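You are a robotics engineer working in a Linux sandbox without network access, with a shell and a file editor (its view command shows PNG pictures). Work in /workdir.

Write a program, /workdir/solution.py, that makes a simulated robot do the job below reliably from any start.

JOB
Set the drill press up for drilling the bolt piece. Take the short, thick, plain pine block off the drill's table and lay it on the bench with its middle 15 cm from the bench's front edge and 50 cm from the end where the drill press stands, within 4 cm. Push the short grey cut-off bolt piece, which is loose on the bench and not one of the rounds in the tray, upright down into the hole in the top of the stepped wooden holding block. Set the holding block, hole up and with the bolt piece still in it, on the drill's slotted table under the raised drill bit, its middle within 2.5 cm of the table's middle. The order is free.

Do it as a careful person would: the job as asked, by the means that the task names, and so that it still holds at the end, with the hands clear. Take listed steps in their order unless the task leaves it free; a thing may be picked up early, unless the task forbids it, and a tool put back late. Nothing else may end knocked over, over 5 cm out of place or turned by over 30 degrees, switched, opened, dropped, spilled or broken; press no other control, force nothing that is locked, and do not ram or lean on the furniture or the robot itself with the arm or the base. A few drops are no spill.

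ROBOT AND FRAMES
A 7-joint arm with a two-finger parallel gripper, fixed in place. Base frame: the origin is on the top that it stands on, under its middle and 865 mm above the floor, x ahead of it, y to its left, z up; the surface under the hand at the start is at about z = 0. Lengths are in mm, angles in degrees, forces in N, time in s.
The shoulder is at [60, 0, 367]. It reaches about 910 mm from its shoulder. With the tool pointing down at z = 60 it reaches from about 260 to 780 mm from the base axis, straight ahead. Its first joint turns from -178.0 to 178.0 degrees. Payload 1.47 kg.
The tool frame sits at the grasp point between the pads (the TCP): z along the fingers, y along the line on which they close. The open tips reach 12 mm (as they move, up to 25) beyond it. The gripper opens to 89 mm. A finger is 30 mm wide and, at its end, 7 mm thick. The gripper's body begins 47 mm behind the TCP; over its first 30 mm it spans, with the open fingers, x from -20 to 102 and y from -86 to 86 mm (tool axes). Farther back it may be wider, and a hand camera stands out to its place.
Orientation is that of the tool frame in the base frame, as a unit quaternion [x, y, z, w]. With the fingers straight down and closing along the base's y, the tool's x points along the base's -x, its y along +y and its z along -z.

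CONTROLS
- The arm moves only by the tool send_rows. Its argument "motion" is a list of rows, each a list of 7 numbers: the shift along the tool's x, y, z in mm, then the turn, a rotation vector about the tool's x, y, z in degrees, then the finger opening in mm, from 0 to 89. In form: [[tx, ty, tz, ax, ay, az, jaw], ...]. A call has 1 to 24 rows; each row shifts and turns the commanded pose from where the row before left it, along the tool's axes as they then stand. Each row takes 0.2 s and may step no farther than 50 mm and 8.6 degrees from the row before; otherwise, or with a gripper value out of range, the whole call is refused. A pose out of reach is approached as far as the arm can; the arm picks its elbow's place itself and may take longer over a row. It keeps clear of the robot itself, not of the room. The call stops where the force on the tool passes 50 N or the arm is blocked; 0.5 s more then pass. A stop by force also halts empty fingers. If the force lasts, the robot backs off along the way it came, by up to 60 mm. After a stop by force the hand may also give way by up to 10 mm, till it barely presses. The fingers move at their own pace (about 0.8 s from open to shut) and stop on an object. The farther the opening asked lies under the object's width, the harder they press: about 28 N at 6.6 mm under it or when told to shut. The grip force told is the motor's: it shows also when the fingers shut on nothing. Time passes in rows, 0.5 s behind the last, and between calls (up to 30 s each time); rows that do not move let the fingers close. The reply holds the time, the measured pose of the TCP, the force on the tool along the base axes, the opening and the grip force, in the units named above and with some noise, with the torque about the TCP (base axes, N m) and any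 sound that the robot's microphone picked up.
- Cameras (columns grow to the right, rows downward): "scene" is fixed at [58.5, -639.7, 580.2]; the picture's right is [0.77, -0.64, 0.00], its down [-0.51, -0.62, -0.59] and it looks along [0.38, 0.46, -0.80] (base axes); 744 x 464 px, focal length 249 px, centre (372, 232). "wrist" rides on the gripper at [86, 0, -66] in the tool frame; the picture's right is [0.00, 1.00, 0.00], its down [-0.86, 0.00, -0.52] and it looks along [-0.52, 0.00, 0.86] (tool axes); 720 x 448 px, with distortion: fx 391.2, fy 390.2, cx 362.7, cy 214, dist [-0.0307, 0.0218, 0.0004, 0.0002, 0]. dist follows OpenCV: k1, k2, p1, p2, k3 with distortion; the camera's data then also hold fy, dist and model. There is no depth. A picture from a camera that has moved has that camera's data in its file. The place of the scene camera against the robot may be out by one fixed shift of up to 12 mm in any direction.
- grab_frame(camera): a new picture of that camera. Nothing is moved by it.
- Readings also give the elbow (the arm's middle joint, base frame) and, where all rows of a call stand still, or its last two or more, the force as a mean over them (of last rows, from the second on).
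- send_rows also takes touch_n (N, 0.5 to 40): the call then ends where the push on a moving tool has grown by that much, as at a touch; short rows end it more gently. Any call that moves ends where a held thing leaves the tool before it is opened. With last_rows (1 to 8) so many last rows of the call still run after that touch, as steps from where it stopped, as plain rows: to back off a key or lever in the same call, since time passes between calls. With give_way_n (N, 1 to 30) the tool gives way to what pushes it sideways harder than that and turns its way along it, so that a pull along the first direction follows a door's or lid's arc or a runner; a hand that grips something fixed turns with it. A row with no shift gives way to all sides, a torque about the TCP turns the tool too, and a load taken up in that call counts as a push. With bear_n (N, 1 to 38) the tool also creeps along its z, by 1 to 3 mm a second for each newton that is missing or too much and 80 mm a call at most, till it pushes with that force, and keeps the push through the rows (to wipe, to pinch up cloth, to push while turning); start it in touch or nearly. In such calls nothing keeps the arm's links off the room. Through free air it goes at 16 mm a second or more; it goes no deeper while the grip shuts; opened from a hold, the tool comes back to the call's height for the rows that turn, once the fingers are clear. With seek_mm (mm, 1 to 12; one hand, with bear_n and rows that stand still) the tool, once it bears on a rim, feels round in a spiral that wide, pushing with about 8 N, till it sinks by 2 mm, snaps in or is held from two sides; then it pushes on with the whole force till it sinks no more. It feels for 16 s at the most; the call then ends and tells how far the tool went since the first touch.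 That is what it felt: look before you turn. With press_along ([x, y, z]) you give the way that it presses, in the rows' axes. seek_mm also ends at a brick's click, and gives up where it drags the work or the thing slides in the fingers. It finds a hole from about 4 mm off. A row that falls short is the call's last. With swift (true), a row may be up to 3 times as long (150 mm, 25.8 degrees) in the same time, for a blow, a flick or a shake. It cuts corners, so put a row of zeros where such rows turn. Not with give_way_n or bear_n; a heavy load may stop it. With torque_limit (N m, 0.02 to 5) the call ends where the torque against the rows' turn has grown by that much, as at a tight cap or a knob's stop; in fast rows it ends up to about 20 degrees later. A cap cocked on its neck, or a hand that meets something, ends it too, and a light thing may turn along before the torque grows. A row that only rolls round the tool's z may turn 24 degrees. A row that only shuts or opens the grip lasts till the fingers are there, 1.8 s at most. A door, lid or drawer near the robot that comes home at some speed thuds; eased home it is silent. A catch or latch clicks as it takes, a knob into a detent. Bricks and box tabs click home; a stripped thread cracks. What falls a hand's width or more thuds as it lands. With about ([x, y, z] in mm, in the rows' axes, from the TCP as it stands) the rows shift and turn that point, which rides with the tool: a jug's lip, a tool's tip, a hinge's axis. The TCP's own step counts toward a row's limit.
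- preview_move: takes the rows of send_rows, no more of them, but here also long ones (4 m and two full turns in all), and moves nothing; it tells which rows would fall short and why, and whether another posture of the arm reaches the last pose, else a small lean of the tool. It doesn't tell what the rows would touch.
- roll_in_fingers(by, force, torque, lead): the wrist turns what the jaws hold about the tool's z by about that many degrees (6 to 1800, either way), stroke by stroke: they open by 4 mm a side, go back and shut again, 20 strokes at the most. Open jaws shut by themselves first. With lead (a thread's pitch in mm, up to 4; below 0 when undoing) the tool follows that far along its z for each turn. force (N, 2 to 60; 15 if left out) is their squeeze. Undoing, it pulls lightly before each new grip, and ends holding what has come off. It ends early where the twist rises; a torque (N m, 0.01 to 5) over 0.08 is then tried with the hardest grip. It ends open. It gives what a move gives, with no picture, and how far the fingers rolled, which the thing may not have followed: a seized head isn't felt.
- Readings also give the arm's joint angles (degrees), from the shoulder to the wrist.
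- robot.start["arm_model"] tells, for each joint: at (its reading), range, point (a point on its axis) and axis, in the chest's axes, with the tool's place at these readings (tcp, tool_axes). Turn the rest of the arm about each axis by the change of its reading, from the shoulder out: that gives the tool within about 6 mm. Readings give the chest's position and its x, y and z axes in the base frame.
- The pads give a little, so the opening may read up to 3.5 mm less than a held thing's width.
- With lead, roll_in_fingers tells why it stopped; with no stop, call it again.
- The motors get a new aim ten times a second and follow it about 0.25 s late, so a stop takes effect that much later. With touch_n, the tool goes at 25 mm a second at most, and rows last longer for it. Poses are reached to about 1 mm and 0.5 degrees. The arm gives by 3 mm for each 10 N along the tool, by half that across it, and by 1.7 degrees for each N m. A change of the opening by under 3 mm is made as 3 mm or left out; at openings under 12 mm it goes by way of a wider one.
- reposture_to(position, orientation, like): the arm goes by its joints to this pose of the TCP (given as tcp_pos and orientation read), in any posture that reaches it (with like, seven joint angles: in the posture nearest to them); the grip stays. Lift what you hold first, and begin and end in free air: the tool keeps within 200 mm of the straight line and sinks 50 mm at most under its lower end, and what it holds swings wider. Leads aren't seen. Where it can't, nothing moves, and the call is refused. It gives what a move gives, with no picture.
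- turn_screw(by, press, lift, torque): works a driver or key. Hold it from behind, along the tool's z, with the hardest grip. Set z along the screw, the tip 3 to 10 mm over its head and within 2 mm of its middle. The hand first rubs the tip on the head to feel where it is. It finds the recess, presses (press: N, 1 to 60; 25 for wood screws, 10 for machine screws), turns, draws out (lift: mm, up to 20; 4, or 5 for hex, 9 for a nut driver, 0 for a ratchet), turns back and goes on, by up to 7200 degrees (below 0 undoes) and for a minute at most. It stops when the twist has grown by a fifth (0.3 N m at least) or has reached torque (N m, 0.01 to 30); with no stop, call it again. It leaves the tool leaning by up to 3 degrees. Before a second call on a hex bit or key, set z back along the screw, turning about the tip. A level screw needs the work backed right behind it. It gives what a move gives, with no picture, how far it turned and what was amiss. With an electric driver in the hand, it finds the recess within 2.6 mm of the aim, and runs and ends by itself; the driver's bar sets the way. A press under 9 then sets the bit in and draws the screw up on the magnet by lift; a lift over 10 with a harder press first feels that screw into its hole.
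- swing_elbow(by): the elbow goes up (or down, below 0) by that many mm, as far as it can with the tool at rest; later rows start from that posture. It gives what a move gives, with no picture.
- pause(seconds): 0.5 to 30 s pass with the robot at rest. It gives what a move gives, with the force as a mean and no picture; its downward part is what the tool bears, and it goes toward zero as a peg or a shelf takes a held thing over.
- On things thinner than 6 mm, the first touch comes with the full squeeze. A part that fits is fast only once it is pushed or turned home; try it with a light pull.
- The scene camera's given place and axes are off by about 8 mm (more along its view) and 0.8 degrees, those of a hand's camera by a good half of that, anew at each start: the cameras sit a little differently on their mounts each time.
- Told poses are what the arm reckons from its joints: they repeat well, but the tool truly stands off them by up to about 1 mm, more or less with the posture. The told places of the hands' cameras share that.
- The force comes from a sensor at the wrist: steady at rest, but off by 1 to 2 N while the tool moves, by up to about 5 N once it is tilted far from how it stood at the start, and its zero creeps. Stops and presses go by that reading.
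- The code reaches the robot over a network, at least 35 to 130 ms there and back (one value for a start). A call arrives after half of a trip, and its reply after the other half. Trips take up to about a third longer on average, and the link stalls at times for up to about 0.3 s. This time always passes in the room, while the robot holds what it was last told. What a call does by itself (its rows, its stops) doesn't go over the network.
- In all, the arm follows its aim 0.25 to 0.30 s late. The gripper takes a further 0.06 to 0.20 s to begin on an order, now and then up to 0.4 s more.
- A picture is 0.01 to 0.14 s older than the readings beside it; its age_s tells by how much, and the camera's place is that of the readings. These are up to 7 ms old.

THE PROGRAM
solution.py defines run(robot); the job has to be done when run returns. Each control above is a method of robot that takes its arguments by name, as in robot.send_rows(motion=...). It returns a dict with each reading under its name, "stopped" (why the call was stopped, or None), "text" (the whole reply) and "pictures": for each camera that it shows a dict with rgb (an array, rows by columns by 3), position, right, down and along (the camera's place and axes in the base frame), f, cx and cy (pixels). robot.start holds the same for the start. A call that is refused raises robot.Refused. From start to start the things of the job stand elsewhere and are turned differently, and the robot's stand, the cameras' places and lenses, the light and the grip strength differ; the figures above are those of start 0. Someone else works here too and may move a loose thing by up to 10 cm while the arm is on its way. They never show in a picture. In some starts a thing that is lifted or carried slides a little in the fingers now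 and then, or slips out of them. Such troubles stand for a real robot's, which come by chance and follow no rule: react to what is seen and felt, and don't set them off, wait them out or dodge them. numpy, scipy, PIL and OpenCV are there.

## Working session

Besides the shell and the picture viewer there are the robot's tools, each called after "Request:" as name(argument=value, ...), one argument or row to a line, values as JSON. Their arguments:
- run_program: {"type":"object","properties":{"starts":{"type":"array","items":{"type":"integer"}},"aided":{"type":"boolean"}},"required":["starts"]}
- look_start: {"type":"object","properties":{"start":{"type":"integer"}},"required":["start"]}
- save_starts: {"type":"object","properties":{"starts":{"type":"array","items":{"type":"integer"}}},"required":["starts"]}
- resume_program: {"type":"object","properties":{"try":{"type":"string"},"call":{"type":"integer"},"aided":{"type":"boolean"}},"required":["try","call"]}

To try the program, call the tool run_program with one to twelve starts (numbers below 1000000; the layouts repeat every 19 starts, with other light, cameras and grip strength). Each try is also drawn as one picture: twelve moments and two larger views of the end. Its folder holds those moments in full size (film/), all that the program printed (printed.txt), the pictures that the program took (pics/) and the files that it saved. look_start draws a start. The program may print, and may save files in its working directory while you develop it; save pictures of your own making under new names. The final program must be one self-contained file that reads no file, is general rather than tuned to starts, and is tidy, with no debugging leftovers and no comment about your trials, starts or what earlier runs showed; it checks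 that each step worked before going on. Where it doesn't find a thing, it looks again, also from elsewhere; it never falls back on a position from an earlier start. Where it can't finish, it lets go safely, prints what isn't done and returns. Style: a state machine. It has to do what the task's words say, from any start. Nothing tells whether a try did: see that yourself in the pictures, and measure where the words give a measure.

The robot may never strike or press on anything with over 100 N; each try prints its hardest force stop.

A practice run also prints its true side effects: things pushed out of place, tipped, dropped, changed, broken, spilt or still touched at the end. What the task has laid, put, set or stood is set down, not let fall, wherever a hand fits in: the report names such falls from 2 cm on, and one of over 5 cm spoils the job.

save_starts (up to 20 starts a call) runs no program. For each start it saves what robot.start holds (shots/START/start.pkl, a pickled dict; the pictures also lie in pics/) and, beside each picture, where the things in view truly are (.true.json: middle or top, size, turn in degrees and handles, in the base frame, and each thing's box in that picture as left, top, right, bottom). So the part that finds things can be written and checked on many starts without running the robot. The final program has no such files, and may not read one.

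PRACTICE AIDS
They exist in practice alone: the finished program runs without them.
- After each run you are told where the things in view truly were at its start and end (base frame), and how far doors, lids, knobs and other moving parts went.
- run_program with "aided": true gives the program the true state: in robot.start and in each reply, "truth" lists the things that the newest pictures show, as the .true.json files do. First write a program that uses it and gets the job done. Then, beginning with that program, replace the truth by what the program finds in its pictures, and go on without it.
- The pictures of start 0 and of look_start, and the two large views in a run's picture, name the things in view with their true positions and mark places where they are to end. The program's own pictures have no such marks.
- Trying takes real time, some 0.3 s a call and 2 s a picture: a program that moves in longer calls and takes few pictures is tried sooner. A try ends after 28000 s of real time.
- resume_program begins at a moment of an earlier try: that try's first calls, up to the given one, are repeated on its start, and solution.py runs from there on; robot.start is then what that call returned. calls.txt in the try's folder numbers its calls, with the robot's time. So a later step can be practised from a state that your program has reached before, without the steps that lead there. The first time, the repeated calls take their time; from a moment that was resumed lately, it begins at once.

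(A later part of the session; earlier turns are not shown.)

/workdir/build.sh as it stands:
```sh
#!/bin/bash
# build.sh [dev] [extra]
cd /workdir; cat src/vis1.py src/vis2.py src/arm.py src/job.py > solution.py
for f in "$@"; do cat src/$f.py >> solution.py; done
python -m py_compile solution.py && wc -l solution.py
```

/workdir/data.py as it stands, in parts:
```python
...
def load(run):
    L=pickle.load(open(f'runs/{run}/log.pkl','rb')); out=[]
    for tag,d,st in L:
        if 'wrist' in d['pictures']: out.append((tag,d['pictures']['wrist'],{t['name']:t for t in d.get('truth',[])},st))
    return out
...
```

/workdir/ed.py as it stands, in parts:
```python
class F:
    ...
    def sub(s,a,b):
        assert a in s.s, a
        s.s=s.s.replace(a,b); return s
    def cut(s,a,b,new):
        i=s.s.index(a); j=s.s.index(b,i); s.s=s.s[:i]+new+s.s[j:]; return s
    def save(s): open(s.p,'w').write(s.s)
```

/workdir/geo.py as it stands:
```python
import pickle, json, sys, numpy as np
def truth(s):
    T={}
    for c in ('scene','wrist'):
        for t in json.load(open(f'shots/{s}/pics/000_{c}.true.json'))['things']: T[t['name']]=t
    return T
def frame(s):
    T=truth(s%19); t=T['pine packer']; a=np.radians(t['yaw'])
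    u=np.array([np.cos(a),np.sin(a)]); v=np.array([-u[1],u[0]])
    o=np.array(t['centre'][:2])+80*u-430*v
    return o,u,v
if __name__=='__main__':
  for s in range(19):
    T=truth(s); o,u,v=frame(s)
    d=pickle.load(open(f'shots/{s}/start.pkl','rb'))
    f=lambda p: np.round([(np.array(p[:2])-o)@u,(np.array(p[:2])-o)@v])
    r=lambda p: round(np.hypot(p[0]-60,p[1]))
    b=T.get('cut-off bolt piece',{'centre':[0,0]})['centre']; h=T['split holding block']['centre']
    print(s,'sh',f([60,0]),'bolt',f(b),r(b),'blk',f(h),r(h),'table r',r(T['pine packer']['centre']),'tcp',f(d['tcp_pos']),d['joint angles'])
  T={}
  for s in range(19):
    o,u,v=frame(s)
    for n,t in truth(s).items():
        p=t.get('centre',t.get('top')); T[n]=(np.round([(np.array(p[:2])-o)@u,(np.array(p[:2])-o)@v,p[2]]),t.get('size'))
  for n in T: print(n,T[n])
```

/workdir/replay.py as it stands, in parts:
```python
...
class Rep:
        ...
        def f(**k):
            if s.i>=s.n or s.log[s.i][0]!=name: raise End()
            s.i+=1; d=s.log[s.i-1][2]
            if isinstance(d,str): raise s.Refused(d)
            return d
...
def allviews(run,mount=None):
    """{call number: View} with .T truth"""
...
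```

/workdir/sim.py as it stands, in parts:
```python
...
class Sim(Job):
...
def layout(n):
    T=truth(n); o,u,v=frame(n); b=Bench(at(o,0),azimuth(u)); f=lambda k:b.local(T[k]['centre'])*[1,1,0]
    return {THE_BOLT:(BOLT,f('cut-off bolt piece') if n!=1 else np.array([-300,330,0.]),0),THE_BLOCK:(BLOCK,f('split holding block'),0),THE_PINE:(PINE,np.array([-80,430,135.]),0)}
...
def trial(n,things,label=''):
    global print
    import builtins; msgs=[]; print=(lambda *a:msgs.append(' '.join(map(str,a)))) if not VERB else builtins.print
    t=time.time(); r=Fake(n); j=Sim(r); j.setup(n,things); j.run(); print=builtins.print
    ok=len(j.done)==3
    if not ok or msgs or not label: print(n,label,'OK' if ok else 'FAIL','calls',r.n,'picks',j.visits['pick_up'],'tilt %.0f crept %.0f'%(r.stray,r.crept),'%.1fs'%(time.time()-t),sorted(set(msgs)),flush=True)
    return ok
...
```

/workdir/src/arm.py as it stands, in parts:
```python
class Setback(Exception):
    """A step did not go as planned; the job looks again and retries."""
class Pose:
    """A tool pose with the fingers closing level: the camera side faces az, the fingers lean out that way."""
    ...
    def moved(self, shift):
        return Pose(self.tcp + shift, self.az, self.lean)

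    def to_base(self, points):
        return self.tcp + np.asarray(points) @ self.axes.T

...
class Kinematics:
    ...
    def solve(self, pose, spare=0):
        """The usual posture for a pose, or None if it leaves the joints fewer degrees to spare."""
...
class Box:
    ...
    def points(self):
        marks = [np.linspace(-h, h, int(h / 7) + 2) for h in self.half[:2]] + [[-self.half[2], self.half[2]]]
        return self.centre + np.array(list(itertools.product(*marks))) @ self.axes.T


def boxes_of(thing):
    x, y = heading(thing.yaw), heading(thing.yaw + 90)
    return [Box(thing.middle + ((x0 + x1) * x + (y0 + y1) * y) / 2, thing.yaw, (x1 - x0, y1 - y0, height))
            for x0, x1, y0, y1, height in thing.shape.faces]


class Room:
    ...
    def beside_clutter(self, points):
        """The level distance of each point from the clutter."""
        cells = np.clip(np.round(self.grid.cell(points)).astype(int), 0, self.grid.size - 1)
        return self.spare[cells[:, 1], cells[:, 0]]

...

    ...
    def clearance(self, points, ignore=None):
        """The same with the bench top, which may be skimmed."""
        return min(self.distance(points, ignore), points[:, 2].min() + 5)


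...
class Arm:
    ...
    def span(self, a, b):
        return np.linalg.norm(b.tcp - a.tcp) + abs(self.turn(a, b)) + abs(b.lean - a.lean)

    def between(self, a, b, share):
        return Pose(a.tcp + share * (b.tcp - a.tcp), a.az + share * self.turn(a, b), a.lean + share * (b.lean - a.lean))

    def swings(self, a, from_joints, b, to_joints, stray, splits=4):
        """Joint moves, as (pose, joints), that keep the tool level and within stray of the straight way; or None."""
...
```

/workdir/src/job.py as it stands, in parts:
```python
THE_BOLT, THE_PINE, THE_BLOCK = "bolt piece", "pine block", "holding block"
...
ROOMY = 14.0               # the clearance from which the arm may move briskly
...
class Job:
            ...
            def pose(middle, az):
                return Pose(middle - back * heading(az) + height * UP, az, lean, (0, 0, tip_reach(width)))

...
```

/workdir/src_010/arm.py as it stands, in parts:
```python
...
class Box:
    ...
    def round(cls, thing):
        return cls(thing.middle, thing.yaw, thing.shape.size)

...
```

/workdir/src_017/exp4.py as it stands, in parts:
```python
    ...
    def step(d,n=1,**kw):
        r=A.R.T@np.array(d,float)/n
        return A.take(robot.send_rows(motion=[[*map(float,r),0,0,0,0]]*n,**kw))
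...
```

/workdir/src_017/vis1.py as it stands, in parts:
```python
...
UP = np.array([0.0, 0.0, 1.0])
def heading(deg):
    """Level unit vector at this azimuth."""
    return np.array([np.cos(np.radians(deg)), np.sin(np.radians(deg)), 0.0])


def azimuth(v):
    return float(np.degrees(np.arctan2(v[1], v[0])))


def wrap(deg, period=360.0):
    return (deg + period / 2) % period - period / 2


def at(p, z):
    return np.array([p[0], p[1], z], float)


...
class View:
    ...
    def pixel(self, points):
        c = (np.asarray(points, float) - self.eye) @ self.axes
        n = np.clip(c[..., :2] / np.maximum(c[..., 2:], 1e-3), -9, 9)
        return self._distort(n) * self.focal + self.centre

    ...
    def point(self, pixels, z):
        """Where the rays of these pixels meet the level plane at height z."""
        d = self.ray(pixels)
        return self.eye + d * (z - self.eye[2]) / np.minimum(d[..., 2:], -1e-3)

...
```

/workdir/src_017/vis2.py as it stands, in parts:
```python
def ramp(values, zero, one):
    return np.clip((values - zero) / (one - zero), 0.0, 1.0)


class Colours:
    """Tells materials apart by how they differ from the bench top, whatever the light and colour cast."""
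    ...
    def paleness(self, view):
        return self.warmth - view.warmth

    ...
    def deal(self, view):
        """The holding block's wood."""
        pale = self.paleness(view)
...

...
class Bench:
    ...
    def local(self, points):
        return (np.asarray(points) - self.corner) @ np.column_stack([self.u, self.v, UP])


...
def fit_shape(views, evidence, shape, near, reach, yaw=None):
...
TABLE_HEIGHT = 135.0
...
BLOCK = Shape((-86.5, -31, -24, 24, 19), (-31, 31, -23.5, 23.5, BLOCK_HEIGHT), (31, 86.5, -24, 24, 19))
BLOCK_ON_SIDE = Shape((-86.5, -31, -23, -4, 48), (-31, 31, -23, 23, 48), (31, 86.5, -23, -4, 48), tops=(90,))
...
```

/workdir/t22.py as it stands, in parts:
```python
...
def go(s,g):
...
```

```bash
cd /workdir && cat src/vis2.py; cat t22.py; cat t26.py; cat ed.py
```

```text
def ramp(values, zero, one):
    return np.clip((values - zero) / (one - zero), 0.0, 1.0)


class Colours:
    """Tells materials apart by how they differ from the bench top, whatever the light and colour cast."""

    def __init__(self, views):
        warmth = np.concatenate([blur(v.warmth, 3)[v.unhidden(7)] for v in views])
        light = np.concatenate([v.light[v.unhidden(7)] for v in views])
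        bench = np.abs(warmth - np.percentile(warmth, 90)) < 0.08
        self.warmth, self.light = float(np.median(warmth[bench])), float(np.median(light[bench]))

    def paleness(self, view):
        return self.warmth - view.warmth

    def steel(self, view, on_block):
        return ramp(self.paleness(view), *((0.42, 0.56) if on_block else (0.06, 0.24)))

    def deal(self, view):
        """The holding block's wood."""
        pale = self.paleness(view)
        return ramp(pale, 0.12, 0.28) * ramp(pale, 0.63, 0.52)

    def pine(self, view):
        pale = self.paleness(view)
        return ramp(pale, 0.06, 0.16) * ramp(pale, 0.42, 0.32) * ramp(view.light - self.light, -0.7, -0.3)

    def bright(self, view):
        """Either wood, as against the drill's dark table."""
        pale = self.paleness(view)
        return ramp(view.light - self.light, -0.45, 0.1) * ramp(pale, 0.04, 0.14) * ramp(pale, 0.68, 0.58)


class Bench:
    """The bench's frame: from its front corner at the drill's end, u runs out over that end and v to the back."""

    def __init__(self, corner, yaw):
        self.corner, self.yaw = corner, yaw
        self.u, self.v = heading(yaw), heading(yaw + 90)

    def place(self, u, v, z=0.0):
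        return self.corner + u * self.u + v * self.v + z * UP

    def local(self, points):
        return (np.asarray(points) - self.corner) @ np.column_stack([self.u, self.v, UP])


def find_bench(views, colours):
    """The square corner that best parts the bench top from the floor, or None if none is in view."""
    grid = Grid((0, 0), 1200, 4.0)
    top, floor = np.zeros((2, grid.size, grid.size), bool)
    for view in views:
        seen, pale = view.unhidden(7), blur(colours.paleness(view), 1.5)
        wood, stone = grid.draw(view, 0.0, seen & (pale < 0.15), seen & (pale > 0.58))
        top, floor = top | (wood > 0.5), floor | (stone > 0.5)
    top &= ~floor
    points = grid.xy[top | floor]

    def best_corner(yaw, step, floor_cost):
        worth = np.where(top, 1.0, -floor_cost)[top | floor]
        axes = np.column_stack([-heading(yaw), heading(yaw + 90)])
        size = int(3600 / step)
        cells = ((1800 - points @ axes[:2]) / step).astype(int)
        total = np.bincount(cells @ (size, 1), worth, size * size).reshape(size, size).cumsum(0).cumsum(1)
        cell = np.array(np.unravel_index(total.argmax(), total.shape))
        return total.max(), yaw, axes @ (1800 - (cell + 1) * step)

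    _, yaw, _ = max(best_corner(a, 12.0, 0.3) for a in range(-180, 180, 3))
    _, yaw, corner = max(best_corner(yaw + a, 3.0, 0.6) for a in np.arange(-3, 3.1, 0.25))
    bench = Bench(corner, yaw)

    def share(mask, places):
        cells = np.clip(np.round(grid.cell([bench.place(*p) for p in places])).astype(int), 0, grid.size - 1)
        return mask[cells[:, 1], cells[:, 0]].mean()

    along = np.arange(20, 300, 10)
    sides = [share(top, [(-15, s) for s in along]), share(floor, [(20, s) for s in along]),
             share(top, [(-s, 15) for s in along]), share(floor, [(-s, -20) for s in along])]
    return bench if min(sides) > 0.5 else None


class Shape:
    """A thing's outline from above: level faces (x from, x to, y from, y to, height) in a row along its x.

    For a thing that has tipped over, tops are the bearings from its x of the sides that may go on top.
    """

    def __init__(self, *faces, tops=()):
        self.faces, self.tops = faces, tops
        self.size = np.max(faces, axis=0)[[1, 3, 4]] * (2, 2, 1)
        self.period = 360 if len(tops) == 1 else 180
        rim = []
        for x0, x1, y0, y1, z in faces:
            xs = np.linspace(x0 + 5, x1 - 5, 18 // len(faces))
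            rim += [(x, y, z, 0, side) for y, side in ((y0, -1), (y1, 1)) for x in xs]
        for (_, _, y0, y1, z), side in ((faces[0], -1), (faces[-1], 1)):
            ys = np.linspace(y0 + 5, y1 - 5, int((y1 - y0) / 4) + 1)
            rim += [(side * self.size[0] / 2, y, z, side, 0) for y in ys]
        rim = np.array(rim, float)
        self.rim, self.heights, self.normals = rim[:, 0] + 1j * rim[:, 1], rim[:, 2], rim[:, 3] + 1j * rim[:, 4]

    def width(self, turn):
        """The width of its middle between the fingers of a hand that faces this bearing from its x."""
        x0, x1, y0, y1, _ = self.faces[len(self.faces) // 2]
        return x1 - x0 if turn % 180 else y1 - y0


class Sighting:
    """A thing of some shape as found: the middle of its underside, its turn, and how well it fitted."""

    def __init__(self, shape, middle, yaw, score=1.0):
        self.shape, self.middle, self.yaw, self.score = shape, np.asarray(middle, float), float(yaw), float(score)


def best_of(sightings):
    return max(sightings, key=lambda sighting: sighting.score)


def sample(view, image, xy, z):
    """Values of an image at points whose level places are given as complex numbers."""
    px = view.pixel(np.stack(np.broadcast_arrays(xy.real, xy.imag, z), -1)).astype(np.float32)
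    return np.concatenate([cv2.remap(image, px[i:i + 30000], None, cv2.INTER_LINEAR) for i in range(0, len(px), 30000)])


def outline_contrast(view, image, shape, floor, poses, offset):
    """For each pose (x, y, yaw), how much more evidence lies just inside the outline than just outside."""
    turn = np.exp(1j * np.radians(poses[:, 2:]))
    rim, normals = poses[:, :1] + 1j * poses[:, 1:2] + turn * shape.rim, turn * shape.normals
    facing = ((complex(*view.eye[:2]) - rim) * normals.conj()).real > 0
    inner = sample(view, image, rim - offset * normals, floor + shape.heights)
    outer = sample(view, image, rim + offset * normals, floor + np.where(facing, 0.0, shape.heights))
    seen = inner[..., 1] * outer[..., 1]
    return ((inner[..., 0] - outer[..., 0]) * seen).mean(1) / np.maximum(seen.mean(1), 0.6)


def fit_shape(views, evidence, shape, near, reach, yaw=None):
    """The best pose of a shape that stands at the height of near, within reach of it and roughly at yaw if given."""
    yaws = np.arange(0, shape.period, 10) - 90 if yaw is None else yaw + np.arange(-50, 51, 10)
    images = [np.dstack([evidence(view), view.unhidden()]).astype(np.float32) for view in views]
    places = Grid(near, reach, 7.0).xy.reshape(-1, 2)
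    spread = places[:, :1] + 1j * places[:, 1:] + 0.3 * shape.size[1] * np.array([1, 1j, -1, -1j])
    tops = sample(views[0], blur(images[0][..., 0], 3), spread, near[2] + shape.size[2]).mean(1)
    places = places[tops >= min(0.3, tops.max())]
    poses = np.array([(x, y, turn) for x, y in places for turn in yaws], float)
    nudges = np.array(list(itertools.product(range(-2, 3), repeat=3)), float)
    for offset, keep, step in ((7.0, 12, 2.0), (4.0, 3, 1.0), (2.5, 1, 0.4), (2.5, 1, 0.0)):
        score = np.mean([outline_contrast(view, image, shape, near[2], poses, share * offset)
                         for view, image in zip(views, images) for share in (1, 0.4)], axis=0)
        poses = (poses[np.argsort(-score)[:keep], None] + step * nudges).reshape(-1, 3)
    return Sighting(shape, at(poses[0], near[2]), poses[0, 2], score.max())


TABLE_HEIGHT = 135.0
TABLE_HALF = (81, 83)
TABLE_SLOT_EDGES = (-57, -44, 53, 65)
BLOCK_HEIGHT = 46.5
BOLT_WIDTH, BOLT_LENGTH = 9.7, 26.6
BOLT_CAP = 23.0            # height of the middle of a standing bolt piece's grey top
SEATED_HEIGHT = 49.6       # of the bolt piece's top when it is home in the holding block
BLOCK = Shape((-86.5, -31, -24, 24, 19), (-31, 31, -23.5, 23.5, BLOCK_HEIGHT), (31, 86.5, -24, 24, 19))
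BLOCK_ON_SIDE = Shape((-86.5, -31, -23, -4, 48), (-31, 31, -23, 23, 48), (31, 86.5, -23, -4, 48), tops=(90,))
PINE = Shape((-37.5, 37.5, -22.5, 22.5, 32))
PINE_ON_EDGE = Shape((-37.5, 37.5, -16, 16, 45), tops=(90, 270))
PINE_ON_END = Shape((-22.5, 22.5, -16, 16, 75), tops=(90, 270))
BOLT = Shape((-5, 5, -5, 5, BOLT_LENGTH))
BOLT_LYING = Shape((-BOLT_LENGTH / 2, BOLT_LENGTH / 2, -5, 5, BOLT_WIDTH), tops=(0,))


def find_table(views, bench):
    """The middle of the drill's table, by its outline and slots; also how well these fitted."""
    step = 1.5
    us, vs = np.arange(-330, 130, step), np.arange(50, 850, step)
    plane = bench.place(us[None, :, None], vs[:, None, None], TABLE_HEIGHT)
    edges, count = np.zeros((2,) + plane.shape[:2], np.float32), np.zeros(plane.shape[:2], np.float32)
    for view in views:
        px = view.pixel(plane).astype(np.float32)
        light, seen = (cv2.remap(np.float32(i), px, None, cv2.INTER_LINEAR) for i in (view.light, view.unhidden(5)))
        seen = shrink(seen > 0.99, 12)
        slopes = cv2.blur(np.gradient(light, axis=1), (1, 21)), cv2.blur(np.gradient(light, axis=0), (21, 1))
        edges += np.minimum(np.abs(slopes) / 0.08, 1.0) * seen
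        count += seen
    half_u, half_v = (int(round(h / step)) for h in TABLE_HALF)
    lines = np.zeros((2, 2 * half_v + 1, 2 * half_u + 1), np.float32)
    lines[0, :, [0, -1]] = lines[1, [0, -1]] = 1
    lines[0, 12:-12, [half_u + int(round(u / step)) for u in TABLE_SLOT_EDGES]] = 1
    edges /= np.maximum(count, 1)
    score = sum(cv2.filter2D(blur(e, 0.8) - blur(e, 6), -1, k / k.sum()) for e, k in zip(edges, lines))
    row, col = np.unravel_index(score.argmax(), score.shape)
    return plane[row, col], float(score.max())


class Spot:
    """A small grey patch in a picture, with its size in mm and whether bare wood lies all round it."""

    def __init__(self, view, pixels, z, alone):
        self.view, self.pixels, self.alone = view, pixels, alone
        rays = view.ray(pixels)
        rays /= np.linalg.norm(rays, axis=1)[:, None]
        spread = np.linalg.eigvalsh(np.cov(rays.T))[1:].clip(0)
        self.width, self.length = 4 * np.sqrt(spread) * np.linalg.norm(self.place(z) - view.eye)

    def place(self, z):
        return self.view.point(self.pixels.mean(0), z)

    def as_lying_bolt(self, floor):
        """The bolt piece that this streak would be, turned to its threaded end, which shines less."""
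        places = self.view.point(self.pixels, floor + BOLT_WIDTH - 2)
        middle = places.mean(0)
        axis = np.linalg.eigh(np.cov(places.T))[1][:, -1]
        middle = middle + np.percentile((places - middle) @ axis, (1, 99)).mean() * axis
        along, shine = (places - middle) @ axis, np.exp(self.view.light[self.pixels[:, 1], self.pixels[:, 0]])
        duller = shine[along > 5].sum() < shine[along < -5].sum()
        return Sighting(BOLT_LYING, at(middle, floor), azimuth(axis if duller else -axis))


def grey_spots(view, colours, z=15.0, level=0.4):
    """All patches that have about the size and colour of the bolt piece, standing or lying."""
    pale, seen = colours.paleness(view), view.unhidden()
    seen[[0, -1]] = seen[:, [0, -1]] = False
    _, things, sizes, _ = cv2.connectedComponentsWithStats(np.uint8(grow((pale > 0.17) | ~seen, 1)))
    count, labels, stats, _ = cv2.connectedComponentsWithStats(np.uint8(grow(shrink((pale > level) & seen, 1), 1)))
    spots = []
    for label in range(1, count):
        left, top, width, height, area = stats[label]
        if not 12 < area < 8000:
            continue
        rows, cols = (np.argwhere(labels[top:top + height, left:left + width] == label) + (top, left)).T
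        alone = sizes[things[rows[0], cols[0]], 4] < 2.2 * area + 70
        spot = Spot(view, np.column_stack([cols, rows]), z, alone)
        if 5 < spot.width < 12.5 and 6 < spot.length < 38 and np.percentile(pale[rows, cols], 80) > 0.56:
            spots.append(spot)
    return spots


def match_bolt(view, colours, bolt, reach):
    """Where, within reach of an earlier sighting, the outline of the bolt piece's grey part shows best."""
    ring = np.array([heading(a) for a in range(0, 360, 30)])
    if bolt.shape is BOLT:
        points = np.concatenate([radius * ring + z * UP for radius, z in ((4.7, 18.3), (4.7, 25.4), (2, 27))])
    else:
        ring = 3.6 * ring[:, :2] @ [heading(bolt.yaw + 90), UP] + 6 * UP
        points = np.concatenate([ring + end * BOLT_LENGTH * heading(bolt.yaw) for end in (-0.5, 0.5)])
    evidence = colours.steel(view, bolt.middle[2] > 0)
    middle, points = bolt.middle + points.mean(0), points - points.mean(0)
    scale = view.focal[0] / np.linalg.norm(middle - view.eye)
    half = int(scale * (np.linalg.norm(points, axis=1).max() + 4))
    hull = cv2.convexHull(np.round(8 * (view.pixel(middle + points) - view.pixel(middle) + half)).astype(np.int32))
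    body = cv2.fillConvexPoly(np.zeros((2 * half + 1,) * 2, np.uint8), hull, 1, shift=3) > 0
    seen = np.float32(view.unhidden(1))
    inner, outer = (cv2.filter2D(np.float32(evidence) * seen, -1, mask)
                    / cv2.filter2D(seen, -1, mask).clip(0.6 * mask.sum())
                    for mask in np.float32([body, grow(body, 2 * scale) & ~body]))
    grid = Grid(middle, reach, 0.2)
    score, = grid.draw(view, middle[2], inner - outer)
    shift = at(grid.xy[np.unravel_index(score.argmax(), score.shape)] - middle[:2], 0)
    return Sighting(bolt.shape, bolt.middle + shift, bolt.yaw, score.max())


def best_match(view, evidence, near, reach, *rings):
    """Where, at the height of near, the evidence best fits rings given as (inner radius, outer radius, weight)."""
    grid = Grid(near, reach + 7, 0.2)
    image, seen = grid.draw(view, near[2], evidence, view.unhidden(1))
    radius = np.hypot(*np.mgrid[-33:34, -33:34]) * grid.step
    masks = [((radius >= inner) & (radius < outer), weight) for inner, outer, weight in rings]
    score = cv2.filter2D(image * seen + 0.2 * (1 - seen), -1, sum(m * weight / m.sum() for m, weight in masks))
    score[np.linalg.norm(grid.xy - near[:2], axis=2) > reach] = -1
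    return at(grid.xy[np.unravel_index(score.argmax(), score.shape)], near[2]), float(score.max())


def find_hole(view, colours, near, reach):
    """The mouth of the hole in the holding block's top, or None."""
    around = cv2.medianBlur(np.uint8(np.clip(view.light * 45, 0, 255)), 61) / 45
    place, score = best_match(view, ramp(view.light - around, 0.0, -0.6), near, reach, (3.4, 4.9, 1), (4.9, 6.4, -1))
    _, wood = best_match(view, colours.deal(view), place, 0.5, (5.4, 6.6, 1))
    return place if score > 0.33 and wood > 0.6 else None


def find_bolt_top(view, colours, near, reach):
    """The bolt piece's grey top as it shows against the holding block, or None."""
    place, score = best_match(view, ramp(colours.paleness(view), 0.45, 0.62), near, reach, (0, 3, 1))
    return place if score > 0.72 else None
from sim import *
import sim
img=np.dstack([np.uint8(255-90*CL)]*3).copy(); P=lambda p:(int((p[0]+900)/2*2),int((p[1]+100)/2*2))
img=cv2.resize(img,None,fx=2,fy=2); ims={k:img.copy() for k in (THE_BOLT,THE_PINE,THE_BLOCK)}; worst={}
for im in ims.values(): cv2.rectangle(im,P((-162,366)),P((2,534)),(0,0,0),2); cv2.rectangle(im,P((-166,343)),P((6,673)),(0,120,0),1); cv2.rectangle(im,P((-900,0)),P((0,700)),(0,0,0),1)
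og=Sim.go
def go(s,g):
    t=time.time()
    if s.arm.load:
        a=s.arm.pose; L=s.arm.load; m=999
        for b,q in s.route(a,g):
            cv2.line(ims[L.name],P(s.bench.local(a.to_base(L.middle))),P(s.bench.local(b.to_base(L.middle))),(255,0,0) if q is not None else (0,0,255),2)
            cv2.circle(ims[L.name],P(s.bench.local(b.to_base(L.middle))),4,(0,0,0),-1)
            m=min(m,*[s.room.beside_clutter(s.arm.between(a,b,x).to_base(L.points)).min() for x in np.linspace(0,1,20)]); a=b
        worst.setdefault(L.name,[]).append((int(m),round(time.time()-t)))
    og(s,g)
Sim.go=go
ok=[trial(n,layout(n),'x') for n in range(19)]; print(sum(ok))
for k in worst: print(k,worst[k])
cv2.imwrite('v/a.png',cv2.resize(np.hstack([im[50:800,250:950][::-1] for im in ims.values()]),None,fx=.6,fy=.6,interpolation=cv2.INTER_AREA))
from replay import *
V=allviews('017_start57'); C=Colours(list(V.values())[:9]); ims=[]
for n in [n for n in V if 323<n<400]:
    v=V[n]; b=v.T.get('split holding block')
    if not b: continue
    t=at(b['centre'],0); px=v.pixel(t).astype(int)
    if not(0<px[0]<720 and 0<px[1]<448): continue
    F=[fit_shape([v],C.deal,s,t,100) for s in(BLOCK,BLOCK_ON_SIDE)]
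    print(n,px,[(round(f.score,2),(f.middle-t)[:2],round(f.yaw)) for f in F])
    im=v.picture['rgb'][...,::-1].copy()
    for p in v.pixel(np.concatenate([x.points() for x in boxes_of(F[1])])): cv2.circle(im,tuple(p.astype(int)),1,(0,0,255),-1)
    cr=lambda i:np.pad(i,((150,150),(150,150),(0,0)))[px[1]:px[1]+300,px[0]:px[0]+300]
    ims.append(np.hstack([cr(im),cr(cv2.cvtColor(np.uint8(255*C.deal(v)),cv2.COLOR_GRAY2BGR))]))
cv2.imwrite('v/a.png',np.hstack([ims[0],ims[-1]]))
class F:
    def __init__(s,n): s.p=f'/workdir/src/{n}.py'; s.s=open(s.p).read()
    def sub(s,a,b):
        assert a in s.s, a
        s.s=s.s.replace(a,b); return s
    def cut(s,a,b,new):
        i=s.s.index(a); j=s.s.index(b,i); s.s=s.s[:i]+new+s.s[j:]; return s
    def save(s): open(s.p,'w').write(s.s)
```

```bash
cd /workdir && cp -r src src_017 && cat > e1.py <<'EOF'
from ed import F
F('arm').sub('''    def distance(self, points, ignore=None):
        """The least distance of these points from anything''','''    def fall(self, points):
        """How far a thing would fall from each point."""
        over_table = self.fixed[0].distance(points * (1, 1, 0) + TABLE_HEIGHT * UP) < 1
        return points[:, 2] - TABLE_HEIGHT * (over_table & (points[:, 2] > TABLE_HEIGHT - 10))

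    def distance(self, points, ignore=None):
        """The least distance of these points from anything''').save()
F('job').sub('''            span *= 1 + 3 * np.mean(self.room.beside_clutter([pose.to_base(arm.load.middle) for pose in way]) < 50)
''','''            track = np.array([pose.to_base(arm.load.middle) for pose in way])
            span *= 1 + np.mean(3 * (self.room.beside_clutter(track) < 50) + 3 * ramp(self.room.fall(track), 30, 100))
''').sub('''            rises = {0, 25, 70, max(0, round(other.tcp[2] - end.tcp[2] + 10))}
            backs = [0 * UP, -50 * self.bench.u, -110 * self.bench.u, -110 * self.bench.v, 70 * self.bench.u]
''','''            rises = {0, 25, 70, round(other.tcp[2] - end.tcp[2] + 5)}
            backs = [u * self.bench.u + v * self.bench.v for u, v in SIDESTEPS]
''').sub('''BLOCK_GRIPS =''','''SIDESTEPS = ((0, 0), (-50, 0), (-110, 0), (0, -110), (70, 0), (-140, -80))
BLOCK_GRIPS =''').save()
EOF
python e1.py && ./build.sh dev && time python t22.py | tail -5
```

```text
1501 solution.py
Still running in the background as job /tmp/bash_jobs.1000/1f0e78abba0d (pid 6098).
```

View /workdir/v/a.png

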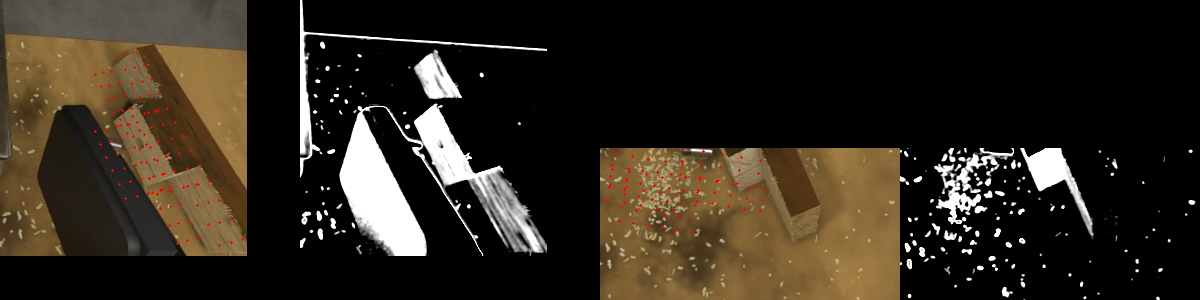

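```bash
cd /workdir && cat > e2.py <<'EOF'
from ed import F
F('vis1').sub('import heapq\n','').sub('from scipy.spatial.transform','from scipy.sparse.csgraph import dijkstra\nfrom scipy.spatial.distance import cdist\nfrom scipy.spatial.transform').save()
F('arm').cut('    def turn(self, a, b):','    def span(','''    def facing(self, pose):
        """A pose's azimuth, counted so that the wrist can turn straight from one to another."""
        bearing = self.kinematics.bearing(pose.tcp)
        return bearing + wrap(pose.az - bearing)

    def turn(self, a, b):
        return self.facing(b) - self.facing(a)

''').sub('''        return self.spare[cells[:, 1], cells[:, 0]]''','''        return self.spare[cells[..., 1], cells[..., 0]]''').sub('''        return points[:, 2] - TABLE_HEIGHT * (over_table & (points[:, 2] > TABLE_HEIGHT - 10))''','''        return points[..., 2] - TABLE_HEIGHT * (over_table & (points[..., 2] > TABLE_HEIGHT - 10))''').save()
F('job').cut('    def leg(self, a, joints, b, least):','    def go(self, goal):','''    def waypoints(self, start, goal):
        """Poses that a way may lead through: near its two ends and round its middle."""
        arm, poses = self.arm, []
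        for end, other in ((start, goal), (goal, start)):
            rises = {0, 25, 70, round(other.tcp[2] - end.tcp[2] + 5)}
            steps = [u * self.bench.u + v * self.bench.v for u, v in SIDESTEPS]
            poses += [end.moved(rise * UP + step) for rise in rises for step in steps if rise or step.any()]
            poses += [Pose(end.tcp + 60 * UP, end.az, lean) for lean in (0, 30) if not arm.load]
        half = arm.between(start, goal, 0.5)
        poses += [Pose(half.tcp + 30 * UP + out * heading(self.bearing(half.tcp)), az, half.lean)
                  for out in (-80, 80, 160) for az in (start.az, half.az, goal.az)]
        if arm.load:
            aside = heading(azimuth(goal.tcp - start.tcp) + 90)
            poses += [half.moved(20 * UP + reach * aside) for reach in (-150, -80, 80, 150)]
        return poses

    def tolls(self, poses):
        """The cost of the straight way between any two poses; a load is best carried low and over bare bench."""
        arm = self.arm
        places, angles = [p.tcp for p in poses], [(arm.facing(p), p.lean) for p in poses]
        tolls = cdist(places, places) + cdist(angles, angles, "cityblock")
        if arm.load:
            ends = np.array([p.to_base(arm.load.middle) for p in poses])
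            tracks = np.linspace(ends[:, None], ends[None], 16)
            tolls *= 1 + 3 * np.mean((self.room.beside_clutter(tracks) < 50) + ramp(self.room.fall(tracks), 30, 100), 0)
        return tolls + 20

    def leg(self, a, from_joints, b, to_joints, least):
        """The moves along the straight way between two poses, without joints where it is narrow; None if barred."""
        arm, room = self.arm, np.inf
        if abs(arm.turn(a, b)) + abs(b.lean - a.lean) > 22:
            least = ROOMY
        for share in np.linspace(0, 1, int(arm.span(a, b) / 12) + 2):
            room = min(room, self.clearance(arm.between(a, b, share)))
            if room < least:
                return None
        if room < ROOMY:
            return [(b, None)]
        return arm.swings(a, from_joints, b, to_joints, min(room / 2, 20 if arm.load else 50))

    def route(self, start, goal):
        """The moves of the cheapest way; its legs are checked one by one, and it is chosen anew after each."""
        least = min(5.0, self.clearance(start) - 2, self.clearance(goal) - 2)
        poses = [start, goal] + [pose for pose in self.waypoints(start, goal) if self.clearance(pose) >= least]
        tolls, joints, legs = self.tolls(poses), {0: self.arm.joints}, {}
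        while True:
            _, onward = dijkstra(tolls.T, indices=1, return_predecessors=True)
            a, moves = 0, []
            while (a, onward[a]) in legs:
                a, moves = onward[a], moves + legs[a, onward[a]]
            if a == 1:
                return moves
            b = onward[a]
            if b < 0:
                raise Setback("there is no clear way")
            if b not in joints:
                joints[b] = self.arm.kinematics.solve(poses[b])
            if joints[b] is None:
                tolls[:, b] = np.inf
                continue
            leg = legs[a, b] = self.leg(poses[a], joints[a], poses[b], joints[b], least)
            tolls[a, b] *= np.inf if leg is None else 3 if leg[0][1] is None else 1

''').save()
EOF
python e2.py && ./build.sh dev && time timeout 500 python t22.py | tail -5
```

```text
1514 solution.py
19
bolt piece [(61, 0), (58, 0), (81, 0), (23, 0), (22, 0), (0, 0), (21, 0), (69, 0), (77, 0), (84, 0), (46, 0), (37, 0), (115, 0), (111, 0), (75, 0), (62, 0), (85, 0), (103, 0), (112, 0)]
pine block [(0, 0), (0, 0), (0, 0), (0, 0), (0, 0), (0, 0), (0, 0), (0, 0), (0, 0), (0, 0), (0, 0), (0, 0), (0, 0), (0, 0), (0, 0), (0, 0), (0, 0), (0, 0), (0, 0)]
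holding block [(0, 0), (0, 0), (0, 0), (0, 0), (0, 0), (0, 0), (0, 0), (0, 0), (0, 0), (0, 0), (0, 0), (0, 0), (0, 0), (0, 0), (0, 0), (0, 0), (0, 0), (0, 0), (0, 0)]
real	0m28.525s
user	0m28.553s
sys	0m0.108s
```

View /workdir/v/a.png

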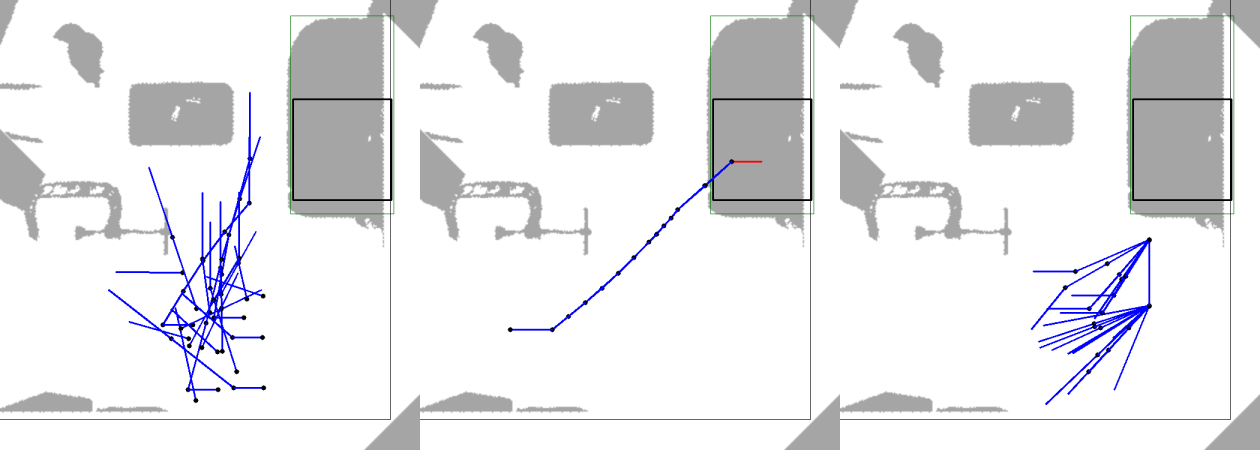

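```bash
cd /workdir && cat > t28.py <<'EOF'
from sim import *
og=Sim.go; TT=[]
def go(s,g):
    t=time.time(); R=s.route(s.arm.pose,g); TT.append(time.time()-t)
    if s.arm.load and s.arm.load.name!=THE_BOLT:
        L=s.arm.load
        print(L.name[:4],' '.join(str(s.bench.local(p.to_base(L.middle)).astype(int).tolist()).replace(' ','')+('' if q is not None else '*') for p,q in [(s.arm.pose,1)]+R))
    og(s,g)
Sim.go=go
ok=[trial(n,layout(n),'x') for n in (0,3,8,15,16)]; print(sum(ok),max(TT),np.mean(TT))
EOF
timeout 300 python t28.py
```

```text
pine [-80,430,145] [-130,430,145]* [-130,430,170]* [-175,390,157] [-220,350,145] [-231,336,138] [-243,323,132] [-255,309,126] [-268,296,120] [-293,270,107] [-319,244,95] [-374,195,70] [-429,150,45] [-499,150,45]
hold [-263,207,45] [-193,207,45] [-134,300,159]
pine [-80,430,145] [-130,430,145]* [-130,430,170]* [-175,390,157] [-220,350,145] [-231,336,138] [-243,323,132] [-268,296,120] [-293,270,107] [-319,244,95] [-374,195,70] [-429,150,45] [-499,150,45]
hold [-327,247,45] [-257,247,45] [-134,300,159]
pine [-80,430,145] [-130,430,145]* [-130,430,170]* [-175,390,157] [-220,350,145] [-231,336,138] [-243,323,132] [-255,309,126] [-268,296,120] [-293,270,107] [-319,244,95] [-374,195,70] [-429,150,45] [-499,150,45]
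hold [-261,111,45] [-134,190,50] [-134,300,159]
pine [-80,430,145] [-130,430,145]* [-130,430,170]* [-175,390,157] [-220,350,145] [-220,350,50] [-231,336,49] [-243,323,49] [-268,296,48] [-293,270,48] [-319,244,47] [-374,195,46] [-430,150,45] [-500,150,45]
hold [-195,136,45] [-135,190,50] [-135,300,159]
pine [-80,430,145] [-130,430,145]* [-130,430,170]* [-175,390,157] [-220,350,145] [-220,350,50] [-231,336,49] [-243,323,49] [-268,296,48] [-293,270,48] [-319,244,47] [-374,195,46] [-430,150,45] [-500,150,45]
hold [-270,110,45] [-135,190,50] [-135,300,159]
5 0.22821688652038574 0.0417726617110403
```

```bash
cd /workdir && cat > e3.py <<'EOF'
from ed import F
F('job').sub('''            tolls *= 1 + 3 * np.mean((self.room.beside_clutter(tracks) < 50) + ramp(self.room.fall(tracks), 30, 100), 0)
''','''            over_clutter, high = self.room.beside_clutter(tracks) < 50, ramp(self.room.fall(tracks), 45, 100)
            tolls *= 1 + np.mean(3 * over_clutter + 4 * high, axis=0)
''').sub('''        upright, tipped = (fit_shape(views, self.colours.deal, shape, near, reach) for shape in (BLOCK, BLOCK_ON_SIDE))
''','''        upright = fit_shape(views, self.colours.deal, BLOCK, near, reach)
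        tipped = fit_shape(views, self.colours.flank, BLOCK_ON_SIDE, near, reach)
''').save()
F('vis2').sub('''    def pine(self, view):''','''    def flank(self, view):
        """The holding block with its dark brown sides."""
        return np.maximum(self.deal(view), ramp(self.paleness(view), -0.1, -0.22))

    def pine(self, view):''').save()
EOF
python e3.py && ./build.sh dev && timeout 300 python t28.py | tail -8 | cut -c1-150; cat replay.py; cat > t29.py <<'EOF'
from replay import *
V=allviews('017_start57'); C=Colours(list(V.values())[:9]); ims=[]
for n in [n for n in V if 323<n]:
    v=V[n]; b=v.T.get('split holding block')
    if not b: continue
    t=at(b['centre'],0); px=v.pixel(t).astype(int)
    if not(0<px[0]<720 and 0<px[1]<448): continue
    F=[fit_shape([v],e,s,t,100) for e,s in((C.deal,BLOCK),(C.flank,BLOCK_ON_SIDE))]
    print(n,px,[(round(f.score,2),(f.middle-t)[:2],round(f.yaw)) for f in F],b.get('turn'))
    im=v.picture['rgb'][...,::-1].copy()
    for p in v.pixel(np.concatenate([x.points() for x in boxes_of(F[1])])): cv2.circle(im,tuple(p.astype(int)),1,(0,0,255),-1)
    cr=lambda i:np.pad(i,((150,150),(150,150),(0,0)))[px[1]:px[1]+300,px[0]:px[0]+300]
    ims.append(np.hstack([cr(im),cr(np.uint8(255*np.dstack([C.deal(v),C.deal(v),C.flank(v)])))]))
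    if len(ims)==6: break
cv2.imwrite('v/a.png',np.vstack([np.hstack(ims[i:i+2]) for i in range(0,len(ims)-1,2)]))
EOF
timeout 300 python t29.py
```

```text
1520 solution.py
hold [-327,247,45] [-256,273,47] [-184,300,50] [-152,284,132] [-134,300,159]
pine [-80,430,145] [-130,430,145]* [-130,430,170]* [-175,390,157] [-220,350,145] [-220,350,50] [-231,336,49] [-243,323,49] [-255,309,49] [-268,296,48]
hold [-261,111,45] [-134,190,50] [-134,300,159]
pine [-80,430,145] [-130,430,145]* [-130,430,170]* [-175,390,157] [-220,350,145] [-220,350,50] [-231,336,49] [-243,323,49] [-268,296,48] [-293,270,48]
hold [-195,136,45] [-135,190,50] [-135,300,159]
pine [-80,430,145] [-130,430,145]* [-130,430,170]* [-175,390,157] [-220,350,145] [-220,350,50] [-231,336,49] [-243,323,49] [-268,296,48] [-293,270,48]
hold [-270,110,45] [-135,190,50] [-135,300,159]
5 0.24052929878234863 0.04210172452424702
"""replay(run, ncalls) -> Job whose robot returned the logged replies (stops when the call kind differs or at ncalls)"""
import pickle, numpy as np
exec(''.join(open(f'/workdir/src/{n}.py').read() for n in('vis1','vis2','arm','job')))
np.set_printoptions(precision=1,suppress=True,linewidth=200)
class End(BaseException): pass
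class Rep:
    class Refused(Exception): pass
    def __init__(s,run,n): s.start,s.log=pickle.load(open(f'/workdir/runs/{run}/log.pkl','rb')); s.i=0; s.n=min(n,len(s.log))
    def __getattr__(s,name):
        def f(**k):
            if s.i>=s.n or s.log[s.i][0]!=name: raise End()
            s.i+=1; d=s.log[s.i-1][2]
            if isinstance(d,str): raise s.Refused(d)
            return d
        return f
def replay(run,n=10**6):
    r=Rep(run,n); j=Job(r)
    try: j.run()
    except End: pass
    return j
def allviews(run,mount=None):
    """{call number: View} with .T truth"""
    import re,ast
    if mount is None: mount=np.array(ast.literal_eval(re.search(r'mount (\[.*?\])',open(f'/workdir/runs/{run}/trace.txt').read()).group(1)))
    st,log=pickle.load(open(f'/workdir/runs/{run}/log.pkl','rb')); out={}
    for i,(name,k,d) in enumerate(log):
        if name=='grab_frame' and 'wrist' in d['pictures']:
            v=View(d['pictures']['wrist'],np.array(st['tcp_pos']),Rotation.from_quat(st['orientation']).as_matrix(),st['finger_gap'],mount); v.T={t['name']:t for t in d.get('truth',[])}; out[i+1]=v
        elif not isinstance(d,str) and 'tcp_pos' in d: st=d
    return out
if __name__=='__main__':
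    import sys; from mont import mont
    V=allviews(sys.argv[1],np.zeros(6)); ns=[int(a) for a in sys.argv[2:]]
    mont([(255*(V[n].picture['rgb'][...,::-1]/255.)**.75).astype(np.uint8) for n in ns],min(len(ns),2 if len(ns)<5 else 3),'v/l.png',ns)
338 [623 342] [(0.37, array([40.4, 80. ]), 64), (0.75, array([-1., -2.]), -26)] None
342 [541 218] [(0.26, array([46.4, 84.6]), 67), (0.84, array([ 0.4, -2. ]), -27)] None
345 [323   2] [(0.38, array([97.6, 99.8]), 6), (0.51, array([ 4.6, 51.6]), 16)] None
348 [637 227] [(0.49, array([-44.4,  14.2]), -6), (0.69, array([ 2. , -1.6]), -28)] None
366 [309 203] [(0.26, array([96. , 89.4]), 2), (0.82, array([1.4, 0.4]), -30)] None
376 [438 258] [(0.31, array([45.2, 96.4]), 64), (0.72, array([ 1. , -1.4]), -28)] None
```

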